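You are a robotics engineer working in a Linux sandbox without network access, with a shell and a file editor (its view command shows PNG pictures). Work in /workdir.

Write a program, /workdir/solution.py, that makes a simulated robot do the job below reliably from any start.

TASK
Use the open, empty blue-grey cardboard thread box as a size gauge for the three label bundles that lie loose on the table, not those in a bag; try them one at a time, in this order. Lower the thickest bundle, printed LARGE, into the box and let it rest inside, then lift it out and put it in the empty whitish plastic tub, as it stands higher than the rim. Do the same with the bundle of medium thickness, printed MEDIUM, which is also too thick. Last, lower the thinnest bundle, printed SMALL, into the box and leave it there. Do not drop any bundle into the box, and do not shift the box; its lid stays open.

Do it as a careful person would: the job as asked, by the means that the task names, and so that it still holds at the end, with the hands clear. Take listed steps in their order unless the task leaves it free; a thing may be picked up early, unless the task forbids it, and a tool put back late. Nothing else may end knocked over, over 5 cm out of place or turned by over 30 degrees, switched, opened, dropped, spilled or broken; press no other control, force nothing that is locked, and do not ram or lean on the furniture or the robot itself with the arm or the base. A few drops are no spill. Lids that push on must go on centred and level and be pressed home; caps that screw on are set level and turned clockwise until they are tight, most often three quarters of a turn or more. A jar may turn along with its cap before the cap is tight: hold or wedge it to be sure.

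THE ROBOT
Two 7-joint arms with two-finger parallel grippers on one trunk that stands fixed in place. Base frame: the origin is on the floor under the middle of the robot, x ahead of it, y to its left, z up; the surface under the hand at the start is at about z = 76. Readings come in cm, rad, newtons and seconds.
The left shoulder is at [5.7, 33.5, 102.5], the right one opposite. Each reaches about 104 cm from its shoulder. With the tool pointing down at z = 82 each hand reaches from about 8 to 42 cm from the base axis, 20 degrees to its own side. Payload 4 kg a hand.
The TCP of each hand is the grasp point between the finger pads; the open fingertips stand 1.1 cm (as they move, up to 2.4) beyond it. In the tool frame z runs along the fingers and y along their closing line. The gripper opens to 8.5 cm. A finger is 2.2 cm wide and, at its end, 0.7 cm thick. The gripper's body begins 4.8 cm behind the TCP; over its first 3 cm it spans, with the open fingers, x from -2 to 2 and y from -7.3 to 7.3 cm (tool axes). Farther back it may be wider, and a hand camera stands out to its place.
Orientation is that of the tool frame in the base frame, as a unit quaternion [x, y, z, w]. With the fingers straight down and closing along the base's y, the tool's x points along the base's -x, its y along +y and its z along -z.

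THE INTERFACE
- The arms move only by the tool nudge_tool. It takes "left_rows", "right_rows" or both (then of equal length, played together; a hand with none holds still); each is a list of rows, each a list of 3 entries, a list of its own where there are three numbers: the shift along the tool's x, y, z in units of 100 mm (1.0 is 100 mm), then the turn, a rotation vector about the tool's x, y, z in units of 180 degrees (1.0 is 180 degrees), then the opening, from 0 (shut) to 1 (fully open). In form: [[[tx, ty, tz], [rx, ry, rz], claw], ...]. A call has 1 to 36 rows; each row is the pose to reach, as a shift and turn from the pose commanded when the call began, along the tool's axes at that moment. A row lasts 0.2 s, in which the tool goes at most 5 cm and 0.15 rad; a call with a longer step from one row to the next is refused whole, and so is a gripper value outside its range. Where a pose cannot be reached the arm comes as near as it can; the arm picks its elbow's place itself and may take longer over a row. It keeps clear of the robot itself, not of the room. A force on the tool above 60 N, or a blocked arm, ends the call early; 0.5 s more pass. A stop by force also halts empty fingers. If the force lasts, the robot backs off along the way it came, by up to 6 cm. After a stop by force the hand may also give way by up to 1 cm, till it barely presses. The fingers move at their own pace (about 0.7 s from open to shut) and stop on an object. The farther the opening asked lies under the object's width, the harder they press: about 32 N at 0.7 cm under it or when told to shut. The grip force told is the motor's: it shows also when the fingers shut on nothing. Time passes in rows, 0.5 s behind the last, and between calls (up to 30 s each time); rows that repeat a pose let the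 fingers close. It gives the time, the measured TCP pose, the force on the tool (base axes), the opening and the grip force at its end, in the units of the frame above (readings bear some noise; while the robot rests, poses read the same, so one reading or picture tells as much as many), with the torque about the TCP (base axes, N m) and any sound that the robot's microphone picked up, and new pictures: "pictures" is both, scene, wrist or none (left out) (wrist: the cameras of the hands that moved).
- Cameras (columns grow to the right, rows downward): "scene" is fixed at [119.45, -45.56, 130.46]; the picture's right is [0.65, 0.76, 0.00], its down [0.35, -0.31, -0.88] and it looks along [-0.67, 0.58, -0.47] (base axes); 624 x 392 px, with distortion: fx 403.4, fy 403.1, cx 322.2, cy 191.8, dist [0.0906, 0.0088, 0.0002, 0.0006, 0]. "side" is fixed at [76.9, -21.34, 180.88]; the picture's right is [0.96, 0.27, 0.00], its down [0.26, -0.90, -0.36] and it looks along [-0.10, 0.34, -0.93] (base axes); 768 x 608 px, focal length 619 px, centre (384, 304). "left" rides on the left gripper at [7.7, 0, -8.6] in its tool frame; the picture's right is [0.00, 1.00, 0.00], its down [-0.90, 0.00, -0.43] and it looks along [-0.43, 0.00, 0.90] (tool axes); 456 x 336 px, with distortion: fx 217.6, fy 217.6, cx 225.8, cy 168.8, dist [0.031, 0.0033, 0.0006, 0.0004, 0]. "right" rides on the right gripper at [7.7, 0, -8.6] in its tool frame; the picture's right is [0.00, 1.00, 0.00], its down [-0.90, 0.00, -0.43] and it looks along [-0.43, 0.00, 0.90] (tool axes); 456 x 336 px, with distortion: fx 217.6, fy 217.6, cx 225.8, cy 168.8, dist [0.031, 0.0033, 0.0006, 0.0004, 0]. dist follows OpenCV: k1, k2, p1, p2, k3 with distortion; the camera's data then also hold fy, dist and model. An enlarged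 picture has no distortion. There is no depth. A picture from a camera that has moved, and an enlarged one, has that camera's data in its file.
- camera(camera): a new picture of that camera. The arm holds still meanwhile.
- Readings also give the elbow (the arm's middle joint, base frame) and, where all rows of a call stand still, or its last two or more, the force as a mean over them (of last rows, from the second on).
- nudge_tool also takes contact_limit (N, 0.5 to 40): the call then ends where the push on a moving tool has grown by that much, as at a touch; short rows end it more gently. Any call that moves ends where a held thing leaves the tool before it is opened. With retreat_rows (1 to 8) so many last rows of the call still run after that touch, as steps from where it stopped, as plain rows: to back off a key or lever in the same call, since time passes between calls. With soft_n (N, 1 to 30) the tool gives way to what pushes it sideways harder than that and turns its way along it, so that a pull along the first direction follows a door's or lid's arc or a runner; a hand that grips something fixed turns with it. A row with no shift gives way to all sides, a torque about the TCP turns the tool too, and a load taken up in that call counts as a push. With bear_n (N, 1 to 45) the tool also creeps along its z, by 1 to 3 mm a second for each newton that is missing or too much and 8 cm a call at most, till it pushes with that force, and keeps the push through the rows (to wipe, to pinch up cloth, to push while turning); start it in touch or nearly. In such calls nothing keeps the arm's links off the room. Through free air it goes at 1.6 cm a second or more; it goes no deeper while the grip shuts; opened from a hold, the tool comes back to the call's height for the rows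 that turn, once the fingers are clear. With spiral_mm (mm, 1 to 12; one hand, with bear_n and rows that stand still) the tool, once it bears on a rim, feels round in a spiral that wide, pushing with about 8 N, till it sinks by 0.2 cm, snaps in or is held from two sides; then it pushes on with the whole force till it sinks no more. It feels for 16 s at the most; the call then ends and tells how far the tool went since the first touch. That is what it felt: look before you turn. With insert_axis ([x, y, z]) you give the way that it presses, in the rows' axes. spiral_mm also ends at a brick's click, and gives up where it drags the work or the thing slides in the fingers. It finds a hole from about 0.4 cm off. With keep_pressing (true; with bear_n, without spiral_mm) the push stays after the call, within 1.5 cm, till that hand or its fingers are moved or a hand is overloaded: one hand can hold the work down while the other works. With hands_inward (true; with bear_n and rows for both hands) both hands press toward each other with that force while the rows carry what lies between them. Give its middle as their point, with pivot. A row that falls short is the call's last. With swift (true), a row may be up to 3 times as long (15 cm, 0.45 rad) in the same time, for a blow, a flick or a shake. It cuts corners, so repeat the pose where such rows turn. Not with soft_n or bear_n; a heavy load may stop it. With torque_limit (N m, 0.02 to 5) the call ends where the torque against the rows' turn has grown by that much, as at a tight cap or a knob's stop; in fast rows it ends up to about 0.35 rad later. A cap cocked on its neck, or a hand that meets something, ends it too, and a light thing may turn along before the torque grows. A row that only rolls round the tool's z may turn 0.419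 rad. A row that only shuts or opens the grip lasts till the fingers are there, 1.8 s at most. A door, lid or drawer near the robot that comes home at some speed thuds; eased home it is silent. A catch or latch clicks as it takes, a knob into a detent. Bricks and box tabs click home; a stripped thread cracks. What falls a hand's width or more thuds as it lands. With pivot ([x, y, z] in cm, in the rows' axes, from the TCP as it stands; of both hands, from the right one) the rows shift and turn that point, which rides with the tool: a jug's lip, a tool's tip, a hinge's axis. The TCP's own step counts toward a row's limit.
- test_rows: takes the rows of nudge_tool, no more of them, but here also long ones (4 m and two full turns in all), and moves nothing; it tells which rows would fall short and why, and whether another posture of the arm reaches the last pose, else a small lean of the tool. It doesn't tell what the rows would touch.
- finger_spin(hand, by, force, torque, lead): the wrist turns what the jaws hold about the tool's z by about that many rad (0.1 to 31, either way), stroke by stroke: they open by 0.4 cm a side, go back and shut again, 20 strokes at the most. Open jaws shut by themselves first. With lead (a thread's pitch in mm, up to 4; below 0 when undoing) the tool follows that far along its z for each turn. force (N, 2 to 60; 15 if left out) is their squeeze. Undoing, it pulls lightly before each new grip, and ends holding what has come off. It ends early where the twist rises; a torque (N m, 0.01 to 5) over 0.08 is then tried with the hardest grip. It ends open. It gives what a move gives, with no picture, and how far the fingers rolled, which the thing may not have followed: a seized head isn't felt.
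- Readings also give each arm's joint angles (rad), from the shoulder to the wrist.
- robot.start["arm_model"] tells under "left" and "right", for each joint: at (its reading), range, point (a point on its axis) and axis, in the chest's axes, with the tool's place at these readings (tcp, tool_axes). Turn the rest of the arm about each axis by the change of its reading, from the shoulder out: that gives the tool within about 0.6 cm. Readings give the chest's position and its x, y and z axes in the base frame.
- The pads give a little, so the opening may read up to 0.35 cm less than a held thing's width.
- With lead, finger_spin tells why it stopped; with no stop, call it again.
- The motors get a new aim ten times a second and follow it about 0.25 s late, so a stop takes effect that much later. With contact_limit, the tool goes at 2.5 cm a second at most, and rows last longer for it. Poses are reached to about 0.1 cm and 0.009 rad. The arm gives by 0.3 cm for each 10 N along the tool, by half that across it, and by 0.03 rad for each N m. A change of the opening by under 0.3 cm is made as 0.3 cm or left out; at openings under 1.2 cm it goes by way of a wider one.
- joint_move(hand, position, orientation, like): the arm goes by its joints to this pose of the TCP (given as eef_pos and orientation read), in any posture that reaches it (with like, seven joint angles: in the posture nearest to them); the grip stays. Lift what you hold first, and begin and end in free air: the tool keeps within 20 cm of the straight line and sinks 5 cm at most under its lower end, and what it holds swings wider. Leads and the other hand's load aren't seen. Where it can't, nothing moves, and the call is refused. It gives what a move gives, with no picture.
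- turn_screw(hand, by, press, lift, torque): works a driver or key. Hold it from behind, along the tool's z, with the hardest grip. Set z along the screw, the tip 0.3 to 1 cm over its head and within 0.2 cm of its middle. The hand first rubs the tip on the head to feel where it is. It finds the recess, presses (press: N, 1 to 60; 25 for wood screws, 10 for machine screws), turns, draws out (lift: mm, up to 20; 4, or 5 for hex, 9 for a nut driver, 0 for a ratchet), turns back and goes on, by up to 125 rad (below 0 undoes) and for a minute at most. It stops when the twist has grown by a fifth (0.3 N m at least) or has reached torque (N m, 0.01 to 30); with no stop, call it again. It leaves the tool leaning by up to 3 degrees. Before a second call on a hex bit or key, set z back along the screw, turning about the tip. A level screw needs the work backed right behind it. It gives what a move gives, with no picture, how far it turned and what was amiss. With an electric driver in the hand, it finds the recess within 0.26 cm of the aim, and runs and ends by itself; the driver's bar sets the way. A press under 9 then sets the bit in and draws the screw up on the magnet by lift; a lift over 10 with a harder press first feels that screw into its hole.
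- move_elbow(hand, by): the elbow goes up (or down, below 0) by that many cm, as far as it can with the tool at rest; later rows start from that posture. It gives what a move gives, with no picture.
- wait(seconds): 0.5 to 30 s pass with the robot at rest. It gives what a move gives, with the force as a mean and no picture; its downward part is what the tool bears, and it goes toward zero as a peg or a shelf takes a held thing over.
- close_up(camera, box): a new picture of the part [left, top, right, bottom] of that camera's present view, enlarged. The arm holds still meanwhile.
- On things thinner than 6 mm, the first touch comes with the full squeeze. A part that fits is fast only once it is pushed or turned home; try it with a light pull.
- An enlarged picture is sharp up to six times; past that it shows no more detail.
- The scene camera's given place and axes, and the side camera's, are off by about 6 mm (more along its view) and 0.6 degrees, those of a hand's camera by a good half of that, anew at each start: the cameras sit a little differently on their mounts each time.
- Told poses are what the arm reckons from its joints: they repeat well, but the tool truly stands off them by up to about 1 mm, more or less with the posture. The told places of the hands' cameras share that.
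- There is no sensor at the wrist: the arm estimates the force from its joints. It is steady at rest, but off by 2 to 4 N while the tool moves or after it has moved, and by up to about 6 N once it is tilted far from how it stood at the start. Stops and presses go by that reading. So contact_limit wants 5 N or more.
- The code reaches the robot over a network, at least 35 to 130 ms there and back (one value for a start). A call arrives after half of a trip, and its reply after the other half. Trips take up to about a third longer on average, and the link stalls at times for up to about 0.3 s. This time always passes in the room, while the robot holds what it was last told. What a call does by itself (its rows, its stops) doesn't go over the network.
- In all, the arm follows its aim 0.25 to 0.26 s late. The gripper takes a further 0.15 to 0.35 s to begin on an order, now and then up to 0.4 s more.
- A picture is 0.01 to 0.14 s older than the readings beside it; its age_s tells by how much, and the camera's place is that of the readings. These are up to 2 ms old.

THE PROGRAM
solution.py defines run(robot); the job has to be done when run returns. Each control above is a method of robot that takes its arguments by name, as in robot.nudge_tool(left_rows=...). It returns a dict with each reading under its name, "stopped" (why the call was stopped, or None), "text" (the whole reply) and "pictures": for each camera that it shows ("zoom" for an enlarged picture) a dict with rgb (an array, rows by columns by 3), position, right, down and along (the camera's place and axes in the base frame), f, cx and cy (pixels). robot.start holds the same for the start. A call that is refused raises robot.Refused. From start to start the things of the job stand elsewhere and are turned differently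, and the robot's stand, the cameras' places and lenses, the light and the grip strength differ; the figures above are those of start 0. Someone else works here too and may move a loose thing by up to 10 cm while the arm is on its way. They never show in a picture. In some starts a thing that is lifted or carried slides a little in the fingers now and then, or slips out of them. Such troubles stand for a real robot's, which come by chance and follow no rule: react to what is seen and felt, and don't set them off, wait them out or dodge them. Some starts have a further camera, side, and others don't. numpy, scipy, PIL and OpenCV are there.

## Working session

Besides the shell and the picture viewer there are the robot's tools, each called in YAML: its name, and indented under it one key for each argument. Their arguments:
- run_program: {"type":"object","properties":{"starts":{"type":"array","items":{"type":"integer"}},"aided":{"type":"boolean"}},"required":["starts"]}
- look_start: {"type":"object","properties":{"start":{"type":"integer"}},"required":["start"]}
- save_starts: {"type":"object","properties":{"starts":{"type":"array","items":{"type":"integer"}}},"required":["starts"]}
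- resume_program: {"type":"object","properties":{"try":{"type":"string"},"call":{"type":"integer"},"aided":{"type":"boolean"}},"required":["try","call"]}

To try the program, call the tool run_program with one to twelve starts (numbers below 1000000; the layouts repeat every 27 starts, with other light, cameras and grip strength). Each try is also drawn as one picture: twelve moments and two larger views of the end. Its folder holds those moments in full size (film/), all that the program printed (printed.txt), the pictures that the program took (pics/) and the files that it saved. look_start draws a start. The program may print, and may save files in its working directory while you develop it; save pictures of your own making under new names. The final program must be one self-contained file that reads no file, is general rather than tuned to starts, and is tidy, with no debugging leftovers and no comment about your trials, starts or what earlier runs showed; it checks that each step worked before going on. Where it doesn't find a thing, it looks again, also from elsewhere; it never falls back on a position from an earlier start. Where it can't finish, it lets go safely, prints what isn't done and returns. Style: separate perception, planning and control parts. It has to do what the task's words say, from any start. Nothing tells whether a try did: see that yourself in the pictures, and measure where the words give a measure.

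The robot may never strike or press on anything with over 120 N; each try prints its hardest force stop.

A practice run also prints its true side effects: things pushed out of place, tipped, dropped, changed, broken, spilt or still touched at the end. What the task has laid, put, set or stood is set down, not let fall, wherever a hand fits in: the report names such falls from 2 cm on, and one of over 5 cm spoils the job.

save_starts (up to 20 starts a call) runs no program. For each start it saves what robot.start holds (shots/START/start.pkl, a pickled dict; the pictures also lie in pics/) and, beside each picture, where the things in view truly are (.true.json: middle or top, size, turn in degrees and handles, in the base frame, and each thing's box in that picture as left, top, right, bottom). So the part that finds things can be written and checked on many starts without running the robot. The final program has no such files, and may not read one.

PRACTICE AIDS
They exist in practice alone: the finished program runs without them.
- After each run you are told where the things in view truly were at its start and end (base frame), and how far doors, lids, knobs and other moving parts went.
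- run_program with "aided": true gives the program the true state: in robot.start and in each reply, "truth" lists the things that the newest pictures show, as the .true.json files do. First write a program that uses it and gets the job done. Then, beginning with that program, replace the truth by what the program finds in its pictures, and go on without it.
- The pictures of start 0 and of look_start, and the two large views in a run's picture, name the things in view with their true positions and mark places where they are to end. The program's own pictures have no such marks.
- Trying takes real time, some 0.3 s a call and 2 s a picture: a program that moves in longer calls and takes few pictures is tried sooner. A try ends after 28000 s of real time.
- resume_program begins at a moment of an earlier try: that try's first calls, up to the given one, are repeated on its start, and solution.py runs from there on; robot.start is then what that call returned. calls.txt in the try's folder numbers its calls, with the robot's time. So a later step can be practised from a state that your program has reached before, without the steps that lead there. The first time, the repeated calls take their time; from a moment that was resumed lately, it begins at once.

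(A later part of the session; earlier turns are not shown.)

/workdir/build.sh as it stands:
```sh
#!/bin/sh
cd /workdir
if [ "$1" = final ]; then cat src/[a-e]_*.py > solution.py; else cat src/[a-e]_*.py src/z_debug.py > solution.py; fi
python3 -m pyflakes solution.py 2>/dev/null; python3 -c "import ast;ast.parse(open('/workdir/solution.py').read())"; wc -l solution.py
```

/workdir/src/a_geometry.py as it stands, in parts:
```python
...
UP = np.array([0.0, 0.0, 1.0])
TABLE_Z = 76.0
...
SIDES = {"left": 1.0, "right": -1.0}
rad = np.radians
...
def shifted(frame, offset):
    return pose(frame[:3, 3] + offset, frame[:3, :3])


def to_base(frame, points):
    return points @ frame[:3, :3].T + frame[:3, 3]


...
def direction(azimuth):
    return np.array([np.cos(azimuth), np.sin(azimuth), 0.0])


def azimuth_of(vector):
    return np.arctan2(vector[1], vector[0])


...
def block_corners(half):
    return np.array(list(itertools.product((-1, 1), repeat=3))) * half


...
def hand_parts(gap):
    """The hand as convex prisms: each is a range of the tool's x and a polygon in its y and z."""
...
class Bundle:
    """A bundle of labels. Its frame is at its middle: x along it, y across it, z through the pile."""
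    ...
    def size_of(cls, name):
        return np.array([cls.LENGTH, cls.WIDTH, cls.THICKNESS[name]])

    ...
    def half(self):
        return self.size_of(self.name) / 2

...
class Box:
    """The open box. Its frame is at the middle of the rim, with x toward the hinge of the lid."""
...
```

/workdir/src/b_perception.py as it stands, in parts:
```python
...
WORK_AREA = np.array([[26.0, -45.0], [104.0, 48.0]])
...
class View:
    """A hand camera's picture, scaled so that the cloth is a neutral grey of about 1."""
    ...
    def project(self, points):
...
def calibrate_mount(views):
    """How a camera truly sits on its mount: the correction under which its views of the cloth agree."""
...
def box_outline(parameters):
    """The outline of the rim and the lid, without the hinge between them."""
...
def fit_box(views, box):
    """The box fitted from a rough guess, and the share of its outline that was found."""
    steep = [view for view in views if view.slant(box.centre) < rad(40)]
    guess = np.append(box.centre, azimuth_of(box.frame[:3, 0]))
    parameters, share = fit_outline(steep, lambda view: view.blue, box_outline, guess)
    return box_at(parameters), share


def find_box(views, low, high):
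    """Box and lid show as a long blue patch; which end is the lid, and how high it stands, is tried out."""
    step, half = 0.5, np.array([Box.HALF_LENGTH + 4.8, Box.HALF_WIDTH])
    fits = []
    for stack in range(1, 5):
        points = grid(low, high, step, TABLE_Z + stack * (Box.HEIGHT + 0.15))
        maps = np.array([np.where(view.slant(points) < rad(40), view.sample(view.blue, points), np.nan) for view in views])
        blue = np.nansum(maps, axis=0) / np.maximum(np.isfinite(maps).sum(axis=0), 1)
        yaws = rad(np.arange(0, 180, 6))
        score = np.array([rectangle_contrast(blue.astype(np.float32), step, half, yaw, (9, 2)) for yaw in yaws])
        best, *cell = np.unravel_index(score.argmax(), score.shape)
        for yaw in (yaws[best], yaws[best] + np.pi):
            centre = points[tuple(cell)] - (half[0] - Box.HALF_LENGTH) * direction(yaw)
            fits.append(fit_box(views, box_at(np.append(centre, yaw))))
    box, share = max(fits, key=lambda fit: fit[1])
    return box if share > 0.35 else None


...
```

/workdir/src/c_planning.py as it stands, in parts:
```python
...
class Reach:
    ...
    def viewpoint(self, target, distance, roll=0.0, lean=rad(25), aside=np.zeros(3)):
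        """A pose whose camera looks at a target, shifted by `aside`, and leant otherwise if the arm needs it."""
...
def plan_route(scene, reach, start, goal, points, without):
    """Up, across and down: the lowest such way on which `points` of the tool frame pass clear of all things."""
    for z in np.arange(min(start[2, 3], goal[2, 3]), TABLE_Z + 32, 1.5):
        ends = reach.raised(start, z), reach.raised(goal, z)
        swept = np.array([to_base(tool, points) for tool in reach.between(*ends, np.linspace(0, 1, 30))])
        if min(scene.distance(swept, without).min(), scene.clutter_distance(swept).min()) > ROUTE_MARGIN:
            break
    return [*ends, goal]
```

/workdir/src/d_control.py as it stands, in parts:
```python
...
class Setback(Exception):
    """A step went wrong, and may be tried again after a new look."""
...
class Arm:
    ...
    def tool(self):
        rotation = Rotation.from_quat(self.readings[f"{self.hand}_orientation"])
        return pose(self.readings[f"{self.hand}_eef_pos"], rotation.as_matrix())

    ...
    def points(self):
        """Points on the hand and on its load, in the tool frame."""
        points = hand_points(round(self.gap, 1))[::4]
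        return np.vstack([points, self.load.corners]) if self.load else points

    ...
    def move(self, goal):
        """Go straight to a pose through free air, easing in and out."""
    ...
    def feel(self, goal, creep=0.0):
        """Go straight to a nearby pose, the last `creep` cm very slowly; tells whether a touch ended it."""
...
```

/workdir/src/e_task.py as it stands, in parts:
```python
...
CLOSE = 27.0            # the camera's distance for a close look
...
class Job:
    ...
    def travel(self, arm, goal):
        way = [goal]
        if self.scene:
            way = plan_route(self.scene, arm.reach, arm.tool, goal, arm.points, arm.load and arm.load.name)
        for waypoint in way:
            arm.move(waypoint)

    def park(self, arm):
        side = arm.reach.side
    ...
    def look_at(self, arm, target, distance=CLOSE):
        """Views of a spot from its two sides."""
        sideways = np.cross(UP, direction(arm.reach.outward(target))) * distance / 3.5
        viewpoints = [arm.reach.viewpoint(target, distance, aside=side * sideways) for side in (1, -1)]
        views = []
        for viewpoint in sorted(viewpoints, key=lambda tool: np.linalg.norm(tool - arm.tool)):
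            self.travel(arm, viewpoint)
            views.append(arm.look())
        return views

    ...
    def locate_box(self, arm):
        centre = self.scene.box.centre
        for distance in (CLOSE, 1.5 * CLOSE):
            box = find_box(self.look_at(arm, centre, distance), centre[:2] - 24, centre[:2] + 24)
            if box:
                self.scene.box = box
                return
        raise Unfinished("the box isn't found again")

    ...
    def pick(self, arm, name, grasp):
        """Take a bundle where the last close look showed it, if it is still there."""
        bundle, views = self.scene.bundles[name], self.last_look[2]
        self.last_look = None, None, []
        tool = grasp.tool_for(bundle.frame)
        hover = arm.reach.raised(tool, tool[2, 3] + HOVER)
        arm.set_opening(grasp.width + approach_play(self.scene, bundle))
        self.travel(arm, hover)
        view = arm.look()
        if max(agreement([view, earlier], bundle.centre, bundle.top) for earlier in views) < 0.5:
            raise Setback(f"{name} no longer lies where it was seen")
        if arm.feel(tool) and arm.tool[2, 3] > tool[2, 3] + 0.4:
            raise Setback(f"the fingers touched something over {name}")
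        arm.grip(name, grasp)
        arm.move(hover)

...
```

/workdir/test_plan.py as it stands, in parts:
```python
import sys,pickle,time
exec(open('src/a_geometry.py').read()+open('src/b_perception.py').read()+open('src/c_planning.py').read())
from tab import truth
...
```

```bash
cd /workdir; cut -c1-260 runs/008_start0/trace.txt
```

```text
1 t6 r park/travel/move 28 [ 42.03 -42.01 111.99] err 0.03 0.2 gap 8.52 F [1.1, 0.7, -1.3]  
2 t10 l look_over_table/travel/move 15 [ 49.29  -8.24 103.42] err 0.10 0.0 gap 8.52 F [-1.5, 0.5, 2.7]  
3 look 0 left [('LARGE', [71.9, 5.9, 77.6], -98.0), ('thread', [81.6, -14.8, 82.4], -89.0), ('spare', [81.1, 24.9, 81.9], 3.0), ('MEDIUM', [36.2, 3.1, 77.2], -80.0), ('SMALL', [43.3, 24.1, 76.8], -144.0)]
4 t15 l look_over_table/travel/move 20 [ 39.47  11.57 110.05] err 0.11 0.3 gap 8.52 F [-0.9, -3.4, 1.6]  
5 look 1 left [('LARGE', [71.9, 5.9, 77.6], -98.0), ('thread', [81.6, -14.8, 82.4], -89.0), ('spare', [81.1, 24.9, 81.9], 3.0), ('MEDIUM', [36.2, 3.1, 77.2], -80.0), ('SMALL', [43.3, 24.1, 76.8], -144.0)]
6 t17 l look_over_table/travel/move 10 [ 63.17  18.76 109.83] err 0.14 0.6 gap 8.52 F [-2.5, -0.9, 1.0]  
7 look 2 left [('LARGE', [71.9, 5.9, 77.6], -98.0), ('thread', [81.6, -14.8, 82.4], -89.0), ('spare', [81.1, 24.9, 81.9], 3.0), ('MEDIUM', [36.2, 3.1, 77.2], -80.0), ('SMALL', [43.3, 24.1, 76.8], -144.0)]
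8 t20 l look_over_table/travel/move 8 [ 80.94  15.22 106.68] err 0.05 0.2 gap 8.52 F [-2.2, 0.7, 2.1]  
9 look 3 left [('LARGE', [71.9, 5.9, 77.6], -98.0), ('thread', [81.6, -14.8, 82.4], -89.0), ('spare', [81.1, 24.9, 81.9], 3.0), ('MEDIUM', [36.2, 3.1, 77.2], -80.0), ('SMALL', [43.3, 24.1, 76.8], -144.0)]
10 t23 l look_over_table/travel/move 15 [ 60.27  17.15 103.42] err 0.11 0.5 gap 8.52 F [0.2, -1.0, 2.1]  
11 look 4 left [('LARGE', [71.9, 5.9, 77.6], -98.0), ('thread', [81.6, -14.8, 82.4], -89.0), ('spare', [81.1, 24.9, 81.9], 3.0), ('MEDIUM', [36.2, 3.1, 77.2], -80.0), ('SMALL', [43.3, 24.1, 76.8], -144.0)]
12 t29 l park/travel/move 22 [ 42.02  42.09 112.05] err 0.10 0.2 gap 8.52 F [-1.6, -2.3, 1.1]  
13 t34 r look_over_table/travel/move 20 [ 49.39   8.23 103.45] err 0.14 0.4 gap 8.52 F [0.1, 0.3, -1.1]  
14 look 5 right [('LARGE', [71.9, 5.9, 77.6], -98.0), ('thread', [81.6, -14.8, 82.4], -89.0), ('spare', [81.1, 24.9, 81.9], 3.0), ('MEDIUM', [36.2, 3.1, 77.2], -80.0), ('SMALL', [43.3, 24.1, 76.8], -144.0)]
15 t38 r look_over_table/travel/move 20 [ 39.51 -11.68 109.86] err 0.11 0.4 gap 8.52 F [0.4, 0.7, -1.0]  
16 look 6 right [('LARGE', [71.9, 5.9, 77.6], -98.0), ('thread', [81.6, -14.8, 82.4], -89.0), ('spare', [81.1, 24.9, 81.9], 3.0), ('MEDIUM', [36.2, 3.1, 77.2], -80.0), ('SMALL', [43.3, 24.1, 76.8], -144.0)]
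17 t41 r look_over_table/travel/move 10 [ 63.11 -18.81 109.91] err 0.08 0.2 gap 8.52 F [0.7, -0.1, -1.0]  
18 look 7 right [('LARGE', [71.9, 5.9, 77.6], -98.0), ('thread', [81.6, -14.8, 82.4], -89.0), ('spare', [81.1, 24.9, 81.9], 3.0), ('MEDIUM', [36.2, 3.1, 77.2], -80.0), ('SMALL', [43.3, 24.1, 76.8], -144.0)]
19 t44 r look_over_table/travel/move 8 [ 81.05 -15.22 106.75] err 0.10 0.2 gap 8.52 F [-0.8, -0.6, -1.1]  
20 look 8 right [('LARGE', [71.9, 5.9, 77.6], -98.0), ('thread', [81.6, -14.8, 82.4], -89.0), ('spare', [81.1, 24.9, 81.9], 3.0), ('MEDIUM', [36.2, 3.1, 77.2], -80.0), ('SMALL', [43.3, 24.1, 76.8], -144.0), ('box', [92.0, -14.5, 86.5], None)]
21 t47 r look_over_table/travel/move 15 [ 60.16 -17.17 103.47] err 0.10 0.3 gap 8.52 F [1.4, 0.4, -1.1]  
22 look 9 right [('LARGE', [71.9, 5.9, 77.6], -98.0), ('thread', [81.6, -14.8, 82.4], -89.0), ('spare', [81.1, 24.9, 81.9], 3.0), ('MEDIUM', [36.2, 3.1, 77.2], -80.0), ('SMALL', [43.3, 24.1, 76.8], -144.0)]
23 t54 r look_at/travel/move 15 [76.68 -8.05 99.71] err 0.11 0.4 gap 8.52 F [-0.3, -1.1, -0.7]  
24 t55 r look_at/travel/move 2 [76.51 -8.08 99.73] err 0.07 0.4 gap 8.52 F [0.9, -0.5, -1.7]  
25 look 10 right [('LARGE', [71.9, 5.9, 77.6], -98.0), ('thread', [81.6, -14.8, 82.4], -89.0), ('spare', [81.1, 24.9, 81.9], 3.0), ('MEDIUM', [36.2, 3.1, 77.2], -80.0), ('SMALL', [43.3, 24.1, 76.8], -144.0), ('box', [92.0, -14.5, 86.5], None)]
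26 t57 r look_at/travel/move 7 [ 80.19 -23.05  99.8 ] err 0.13 0.4 gap 8.52 F [-0.3, 0.0, -1.5]  
27 t58 r look_at/travel/move 2 [ 80.27 -23.15  99.79] err 0.11 0.3 gap 8.52 F [0.0, -0.6, -0.4]  
28 look 11 right [('LARGE', [71.9, 5.9, 77.6], -98.0), ('thread', [81.6, -14.8, 82.4], -89.0), ('spare', [81.1, 24.9, 81.9], 3.0), ('MEDIUM', [36.2, 3.1, 77.2], -80.0), ('SMALL', [43.3, 24.1, 76.8], -144.0), ('box', [92.0, -14.5, 86.5], None)]
PLAN LARGE plan_to_box [71.85  5.85 77.4 ] yaw -97 True True ('right', 'cost 0.38', np.float64(3.5), 'lean 22 22', array([ 82.8, -14.8,  85.8])) box [ 83.16 -14.7   84.75] tub [81.01 24.92 87.81] 0.1s
29 t62 r look_at/travel/move 9 [73.23 -2.3  93.26] err 0.16 0.4 gap 8.52 F [0.2, -0.4, -0.4]  
30 t63 r look_at/travel/move 2 [73.07 -2.42 93.42] err 0.09 0.4 gap 8.52 F [0.1, 0.0, -1.9]  
31 look 12 right [('LARGE', [71.9, 5.9, 77.6], -98.0), ('thread', [81.6, -14.8, 82.4], -89.0), ('spare', [81.1, 24.9, 81.9], 3.0), ('MEDIUM', [36.2, 3.1, 77.2], -80.0), ('SMALL', [43.3, 24.1, 76.8], -144.0), ('box', [92.0, -14.5, 86.5], None)]
32 t65 r look_at/travel/move 7 [65.19 10.91 93.38] err 0.05 0.3 gap 8.52 F [-0.1, -1.0, 0.3]  
33 t66 r look_at/travel/move 2 [65.17 10.9  93.3 ] err 0.07 0.3 gap 8.52 F [-0.4, -1.8, 0.0]  
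34 look 13 right [('LARGE', [71.9, 5.9, 77.6], -98.0), ('thread', [81.6, -14.8, 82.4], -89.0), ('spare', [81.1, 24.9, 81.9], 3.0), ('MEDIUM', [36.2, 3.1, 77.2], -80.0), ('SMALL', [43.3, 24.1, 76.8], -144.0)]
35 t68 r bring/pick/set_opening 1 [65.22 10.88 93.3 ] err 0.05 0.7 gap 5.53 F [0.2, -0.7, -0.6]  
36 t70 r pick/travel/move 9 [71.4   5.88 85.26] err 0.04 0.5 gap 5.53 F [1.3, -0.9, -0.5]  
37 t72 r pick/travel/move 2 [71.48  5.87 83.79] err 0.06 0.2 gap 5.53 F [-0.5, -0.8, -1.3]  
38 look 14 right [('LARGE', [71.9, 5.9, 77.6], -98.0), ('thread', [81.6, -14.8, 82.4], -89.0), ('spare', [81.1, 24.9, 81.9], 3.0), ('MEDIUM', [36.2, 3.1, 77.2], -80.0), ('SMALL', [43.3, 24.1, 76.8], -144.0)]
39 t75 r bring/pick/feel 15 [71.48  5.86 78.76] err 0.05 0.2 gap 5.53 F [-0.1, 0.1, -1.1]  
40 t76 r pick/grip/set_opening 1 [71.46  5.88 78.77] err 0.03 0.5 gap 3.52 F [-0.7, -0.1, 0.1]  
41 t78 r bring/pick/move 4 [71.48  5.93 83.76] err 0.06 0.2 gap 3.52 F [-0.7, -0.7, -3.2]  
42 t80 r lay_in_box/travel/move 5 [71.41  5.91 91.31] err 0.09 0.1 gap 3.52 F [0.7, 0.1, -1.5]  
43 t83 r lay_in_box/travel/move 13 [ 82.78 -14.82  91.18] err 0.08 0.4 gap 3.52 F [0.6, 0.2, -1.0]  
44 t84 r lay_in_box/travel/move 2 [ 82.79 -14.78  90.83] err 0.05 0.5 gap 3.52 F [0.2, 0.2, -1.1]  
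45 look 15 right [('LARGE', [83.2, -14.7, 89.7], -75.0), ('thread', [81.6, -14.8, 82.4], -89.0), ('spare', [81.1, 24.9, 81.9], 3.0), ('MEDIUM', [36.2, 3.1, 77.2], -80.0), ('SMALL', [43.3, 24.1, 76.8], -144.0), ('box', [92.0, -14.5, 86.5], None)]
46 t86 r look_at/travel/move 8 [ 78.21  -7.95 100.76] err 0.10 0.3 gap 3.52 F [0.6, -0.4, -1.6]  
47 t87 r look_at/travel/move 2 [ 78.35  -7.98 100.59] err 0.14 0.2 gap 3.52 F [0.1, 0.6, -1.1]  
48 look 16 right [('LARGE', [78.8, -7.8, 99.5], -77.0), ('thread', [81.6, -14.8, 82.4], -89.0), ('spare', [81.1, 24.9, 81.9], 3.0), ('MEDIUM', [36.2, 3.1, 77.2], -80.0), ('SMALL', [43.3, 24.1, 76.8], -144.0), ('box', [92.0, -14.5, 86.5], None)]
49 t90 r look_at/travel/move 9 [ 81.9  -23.01 100.77] err 0.11 0.6 gap 3.52 F [0.8, -0.8, -1.6]  
50 t91 r look_at/travel/move 2 [ 81.87 -22.82 100.64] err 0.15 0.4 gap 3.52 F [0.4, -1.0, -0.7]  
51 look 17 right [('LARGE', [82.4, -22.7, 99.5], -77.0), ('thread', [81.6, -14.8, 82.4], -89.0), ('spare', [81.1, 24.9, 81.9], 3.0), ('MEDIUM', [36.2, 3.1, 77.2], -80.0), ('SMALL', [43.3, 24.1, 76.8], -144.0), ('box', [92.0, -14.5, 86.5], None)]
52 t93 r bring/make_free/move 4 [ 81.85 -22.86 105.69] err 0.07 0.0 gap 3.52 F [0.6, 0.5, -1.5]  
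53 t98 r lay_on_table/travel/move 21 [61.8   2.58 84.02] err 0.06 0.5 gap 3.52 F [0.1, -1.0, -0.4]  
54 t99 r lay_on_table/travel/move 2 [61.89  2.63 84.2 ] err 0.17 0.5 gap 3.52 F [-0.5, -0.7, -1.1]  
55 t106 r lay_on_table/set_down/feel 31 [61.79  2.66 78.75] err 0.60 0.3 gap 3.52 F [0.2, 0.7, -0.5] stopped in row 30 (right hand): the force on the tool changed by as much as was asked; the commanded pose now lies on the row's line, as far along as the tool 
56 t107 r set_down/let_go/set_opening 1 [61.79  2.66 78.75] err 0.00 0.0 gap 4.39 F [0.3, 0.5, -0.7]  
57 t108 r set_down/let_go/move 3 [61.82  2.69 84.25] err 0.10 0.5 gap 4.39 F [-0.3, 0.3, -1.6]  
PLAN LARGE plan_to_box [61.98  3.03 77.3 ] yaw -27 True True ('right', 'cost 0.25', np.float64(3.5), 'lean 15 15', array([ 81.2, -14.9,  84.9])) box [ 81.5  -14.87  83.76] tub [81.01 24.92 87.81] 0.1s
58 t109 r look_at/travel/move 2 [61.85  2.6  85.74] err 0.10 0.0 gap 4.39 F [-0.3, 0.2, -2.5]  
59 t111 r look_at/travel/move 7 [63.58 -5.07 93.3 ] err 0.08 0.3 gap 4.39 F [1.0, 0.4, -1.5]  
60 t112 r look_at/travel/move 2 [63.49 -5.16 93.1 ] err 0.18 0.4 gap 4.39 F [1.0, 1.0, -0.7]  
61 look 18 right [('LARGE', [62.0, 3.1, 77.6], -28.0), ('thread', [81.6, -14.8, 82.4], -89.0), ('spare', [81.1, 24.9, 81.9], 3.0), ('MEDIUM', [36.2, 3.1, 77.2], -80.0), ('SMALL', [43.3, 24.1, 76.8], -144.0)]
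62 t114 r look_at/travel/move 7 [55.12  7.75 93.3 ] err 0.06 0.2 gap 4.39 F [0.4, -0.6, -0.3]  
63 t115 r look_at/travel/move 2 [55.18  7.85 93.23] err 0.08 0.1 gap 4.39 F [-0.5, -0.6, -0.2]  
64 look 19 right [('LARGE', [62.0, 3.1, 77.6], -28.0), ('thread', [81.6, -14.8, 82.4], -89.0), ('spare', [81.1, 24.9, 81.9], 3.0), ('MEDIUM', [36.2, 3.1, 77.2], -80.0), ('SMALL', [43.3, 24.1, 76.8], -144.0)]
65 t118 r look_at/travel/move 7 [ 52.66  11.62 109.51] err 0.14 0.2 gap 4.39 F [-0.1, -1.3, -1.9]  
66 t119 r look_at/travel/move 2 [ 52.74  11.69 109.44] err 0.05 0.4 gap 4.39 F [-0.8, -0.1, -1.7]  
67 look 20 right [('LARGE', [62.0, 3.1, 77.6], -28.0), ('thread', [81.6, -14.8, 82.4], -89.0), ('spare', [81.1, 24.9, 81.9], 3.0), ('MEDIUM', [36.2, 3.1, 77.2], -80.0), ('SMALL', [43.3, 24.1, 76.8], -144.0)]
```

View /workdir/runs/008_start0/film.png

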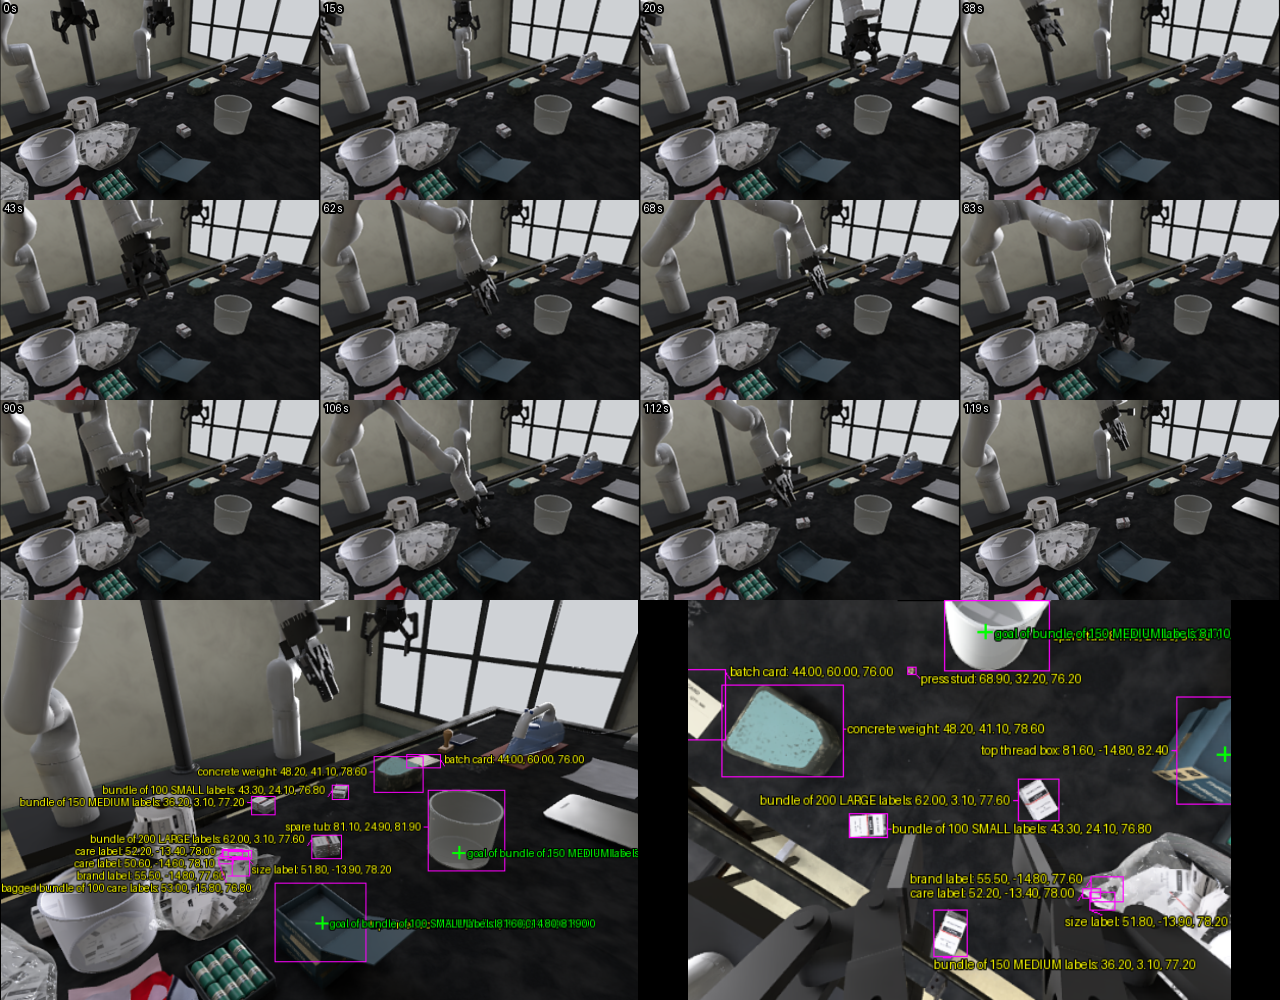

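```bash
cd /workdir; cat > dev.py <<'E'
import sys,pickle,time,glob
exec(''.join(open(f).read() for f in sorted(glob.glob('/workdir/src/[a-e]_*.py'))))
from PIL import Image
np.set_printoptions(precision=2,suppress=True,linewidth=200)
def mkview(l,mount=None):
    hiders=[np.array([(x,y,z) for x in span for y,z in poly]) for span,poly in hand_parts(l['gap'])[:7]]
    if l['load']: hiders.append(to_base(l['load'][1],block_corners(Bundle.size_of(l['load'][0])/2+0.5)))
    return View(l['pic'],l['mount'] if mount is None else mount,[to_base(l['tool'],c) for c in hiders])
def load(run,recal=False):
    path=glob.glob(f'/workdir/runs/{run}*/log.pkl')[0]
    log=pickle.load(open(path,'rb'))
    for h in SIDES:
        own=[l for l in log if l['hand']==h]
        later=[l['mount'] for l in own if not np.allclose(l['mount'],np.eye(4))]
        m=later[0] if later and not recal else calibrate_mount([mkview(l,np.eye(4)) for l in own[:5]])
        for l in own: l['view']=mkview(l,m)
    return log
def tr(l,key):
    for t in l['truth']:
        if key in t['name'] and 'lid' not in t['name']: return t
def sheet(imgs,name,cols=3,scale=1):
    imgs=[np.dstack([i]*3) if i.ndim==2 else i for i in imgs]
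    imgs=[np.clip(np.nan_to_num(i)*255,0,255).astype(np.uint8) if i.dtype!=np.uint8 else i for i in imgs]
    h=max(i.shape[0] for i in imgs); w=max(i.shape[1] for i in imgs); rows=-(-len(imgs)//cols)
    S=np.zeros((h*rows,w*cols,3),np.uint8)
    for k,i in enumerate(imgs): S[k//cols*h:k//cols*h+i.shape[0],k%cols*w:k%cols*w+i.shape[1]]=i
    if scale!=1: S=cv2.resize(S,None,fx=scale,fy=scale,interpolation=cv2.INTER_CUBIC if scale>1 else cv2.INTER_AREA)
    Image.fromarray(S).save('/workdir/v/'+name+'.png')
def draw(l,pts,col=(255,0,0),img=None):
    img=l['pic']['rgb'].copy() if img is None else img
    for p in l['view'].project(pts):
        if 0<=p[0]<455 and 0<=p[1]<335: img[int(round(p[1])),int(round(p[0]))]=col
    return img
E
cat > /tmp/a.py <<'E'
import sys; sys.path.insert(0,'/workdir')
from dev import *
L=load('008')
tb=np.array([81.6,-14.8,83.6,rad(1)])
sheet([draw(L[i],box_outline(tb)[0]) for i in (10,11,15)]+[L[i]['view'].blue/1.5 for i in (10,11,15)]+[L[i]['pic']['rgb']*np.where(L[i]['view'].clear,1,.5)[...,None]/255 for i in (18,19,14)],'a')
E
python3 /tmp/a.py
```

```text
(no output)
```

View /workdir/v/a.png

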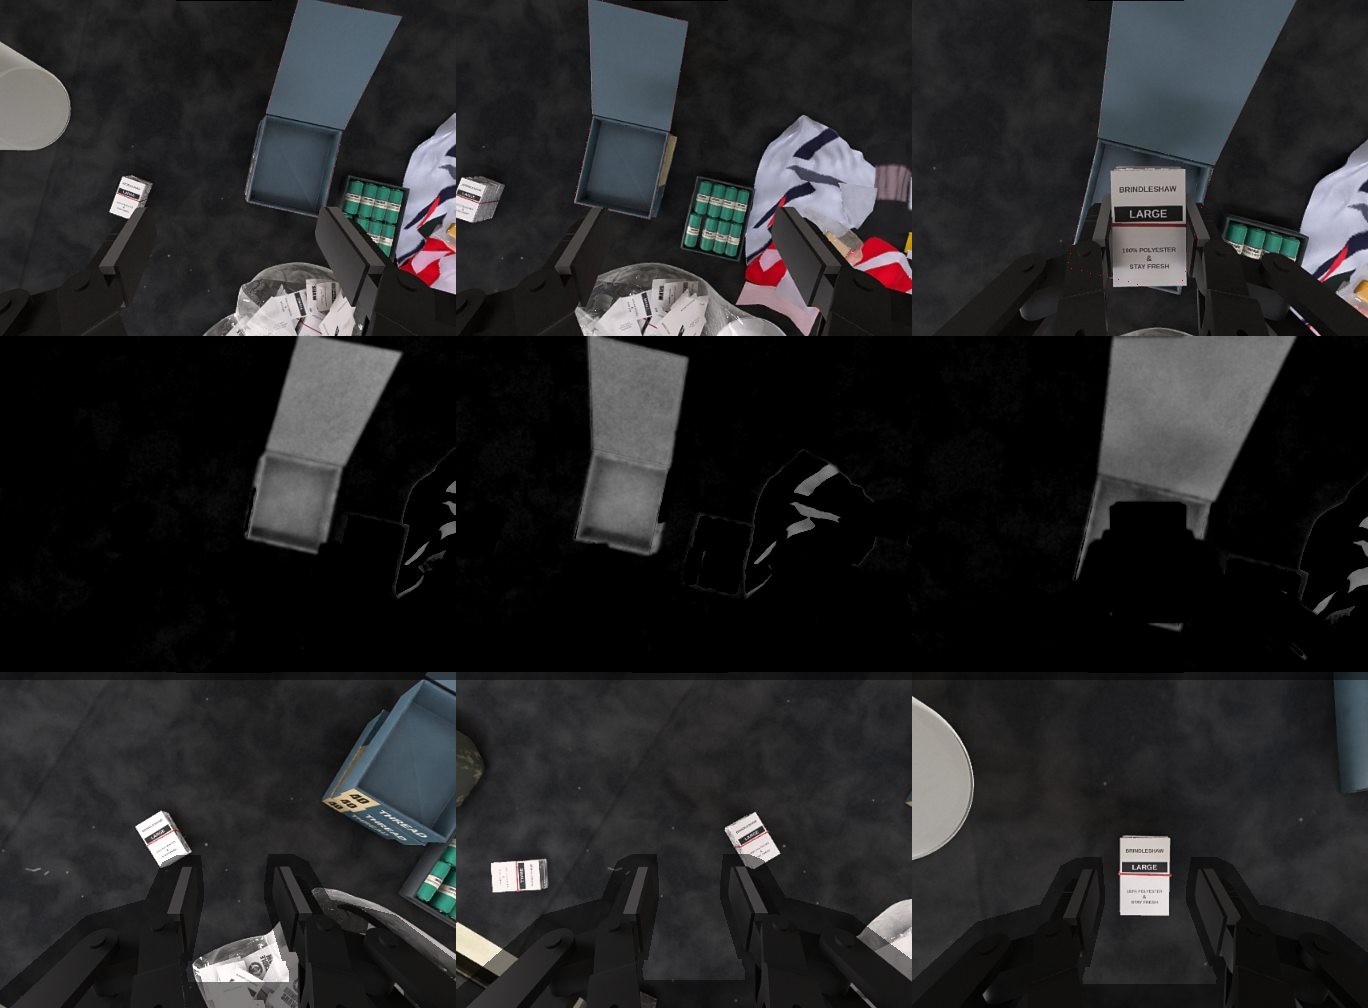

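```bash
cd /workdir; python3 - <<'E'
def sub(p,*pairs):
    s=open(p).read()
    for a,b in zip(pairs[::2],pairs[1::2]):
        assert s.count(a)==1,(p,a,s.count(a))
        s=s.replace(a,b)
    open(p,'w').write(s)
import inspect
open('/workdir/ed.py','w').write('''def sub(p,*pairs):
    p='/workdir/src/'+p; s=open(p).read()
    for a,b in zip(pairs[::2],pairs[1::2]):
        assert s.count(a)==1,(p,a,s.count(a))
        s=s.replace(a,b)
    open(p,'w').write(s)
def between(p,a,b,new):
    p='/workdir/src/'+p; s=open(p).read()
    i=s.index(a); j=s.index(b,i) if b else len(s)
    open(p,'w').write(s[:i]+new+s[j:])
''')
E
python3 - <<'E'
import sys; sys.path.insert(0,'/workdir')
from ed import *
sub('c_planning.py','for z in np.arange(min(start[2, 3], goal[2, 3]), TABLE_Z + 32, 1.5):','for z in min(start[2, 3], goal[2, 3]) + np.arange(0, 24, 1.5):')
sub('e_task.py','''        for waypoint in way:
            arm.move(waypoint)
''','''        for waypoint in way:
            if np.abs(waypoint - arm.tool).max() > 0.3 or np.abs(waypoint - arm.tool)[:3, :3].max() > 0.02:
                arm.move(waypoint)
''','''        """Views of a spot from its two sides."""
        sideways = np.cross(UP, direction(arm.reach.outward(target))) * distance / 3.5
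        viewpoints = [arm.reach.viewpoint(target, distance, aside=side * sideways) for side in (1, -1)]
''','''        """Views of a spot from its two sides, and from a little before it, so that the fingers don't hide it."""
        outward = direction(arm.reach.outward(target))
        asides = [distance * (side * np.cross(UP, outward) - 0.13 * outward) for side in (0.28, -0.28)]
        viewpoints = [arm.reach.viewpoint(target, distance, aside=aside) for aside in asides]
''','''        for distance in (CLOSE, 1.5 * CLOSE):
            box = find_box(self.look_at(arm, centre, distance), centre[:2] - 24, centre[:2] + 24)
''','''        for distance in (1.15 * CLOSE, 1.5 * CLOSE):
            views = self.look_at(arm, centre + 4 * self.scene.box.frame[:3, 0], distance)
            box = find_box(views, centre[:2] - 24, centre[:2] + 24)
''','''        if arm.feel(tool) and arm.tool[2, 3] > tool[2, 3] + 0.4:
            raise Setback(f"the fingers touched something over {name}")
''','''        if arm.feel(tool):
            if arm.tool[2, 3] > tool[2, 3] + 0.4:
                raise Setback(f"the fingers touched something over {name}")
            arm.move(shifted(arm.tool, 0.4 * UP))
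''')
sub('b_perception.py','''        for yaw in (yaws[best], yaws[best] + np.pi):
            centre = points[tuple(cell)] - (half[0] - Box.HALF_LENGTH) * direction(yaw)
''','''        for yaw, back in itertools.product((yaws[best], yaws[best] + np.pi), (4.5, 6.0, 7.5)):
            centre = points[tuple(cell)] - back * direction(yaw)
''')
E
cat > /tmp/a.py <<'E'
import sys; sys.path.insert(0,'/workdir')
from dev import *
L=load('008')
for ids in (range(10),(10,11),(16,17)):
    V=[L[i]['view'] for i in ids]; t0=time.time()
    b=find_box(V,*WORK_AREA); print(b.centre,np.degrees(azimuth_of(b.frame[:3,0])),fit_box(V,b)[1],time.time()-t0)
print(fit_box([L[15]['view']],b))
E
python3 /tmp/a.py; ./build.sh
```

```text
[ 81.47 -14.82  83.77] 1.1839245796024866 0.8181818181818182 2.94895076751709
[ 81.48 -14.82  83.76] 1.1479249529292763 0.8412698412698413 2.730860471725464
[ 81.51 -14.88  83.75] 1.3731819070412252 0.8620689655172413 2.6642403602600098
(Box(frame=array([[  1.  ,  -0.03,   0.  ,  81.31],
       [  0.03,   1.  ,   0.  , -14.87],
       [  0.  ,   0.  ,   1.  ,  83.87],
       [  0.  ,   0.  ,   0.  ,   1.  ]])), np.float64(0.8))
1414 solution.py
```

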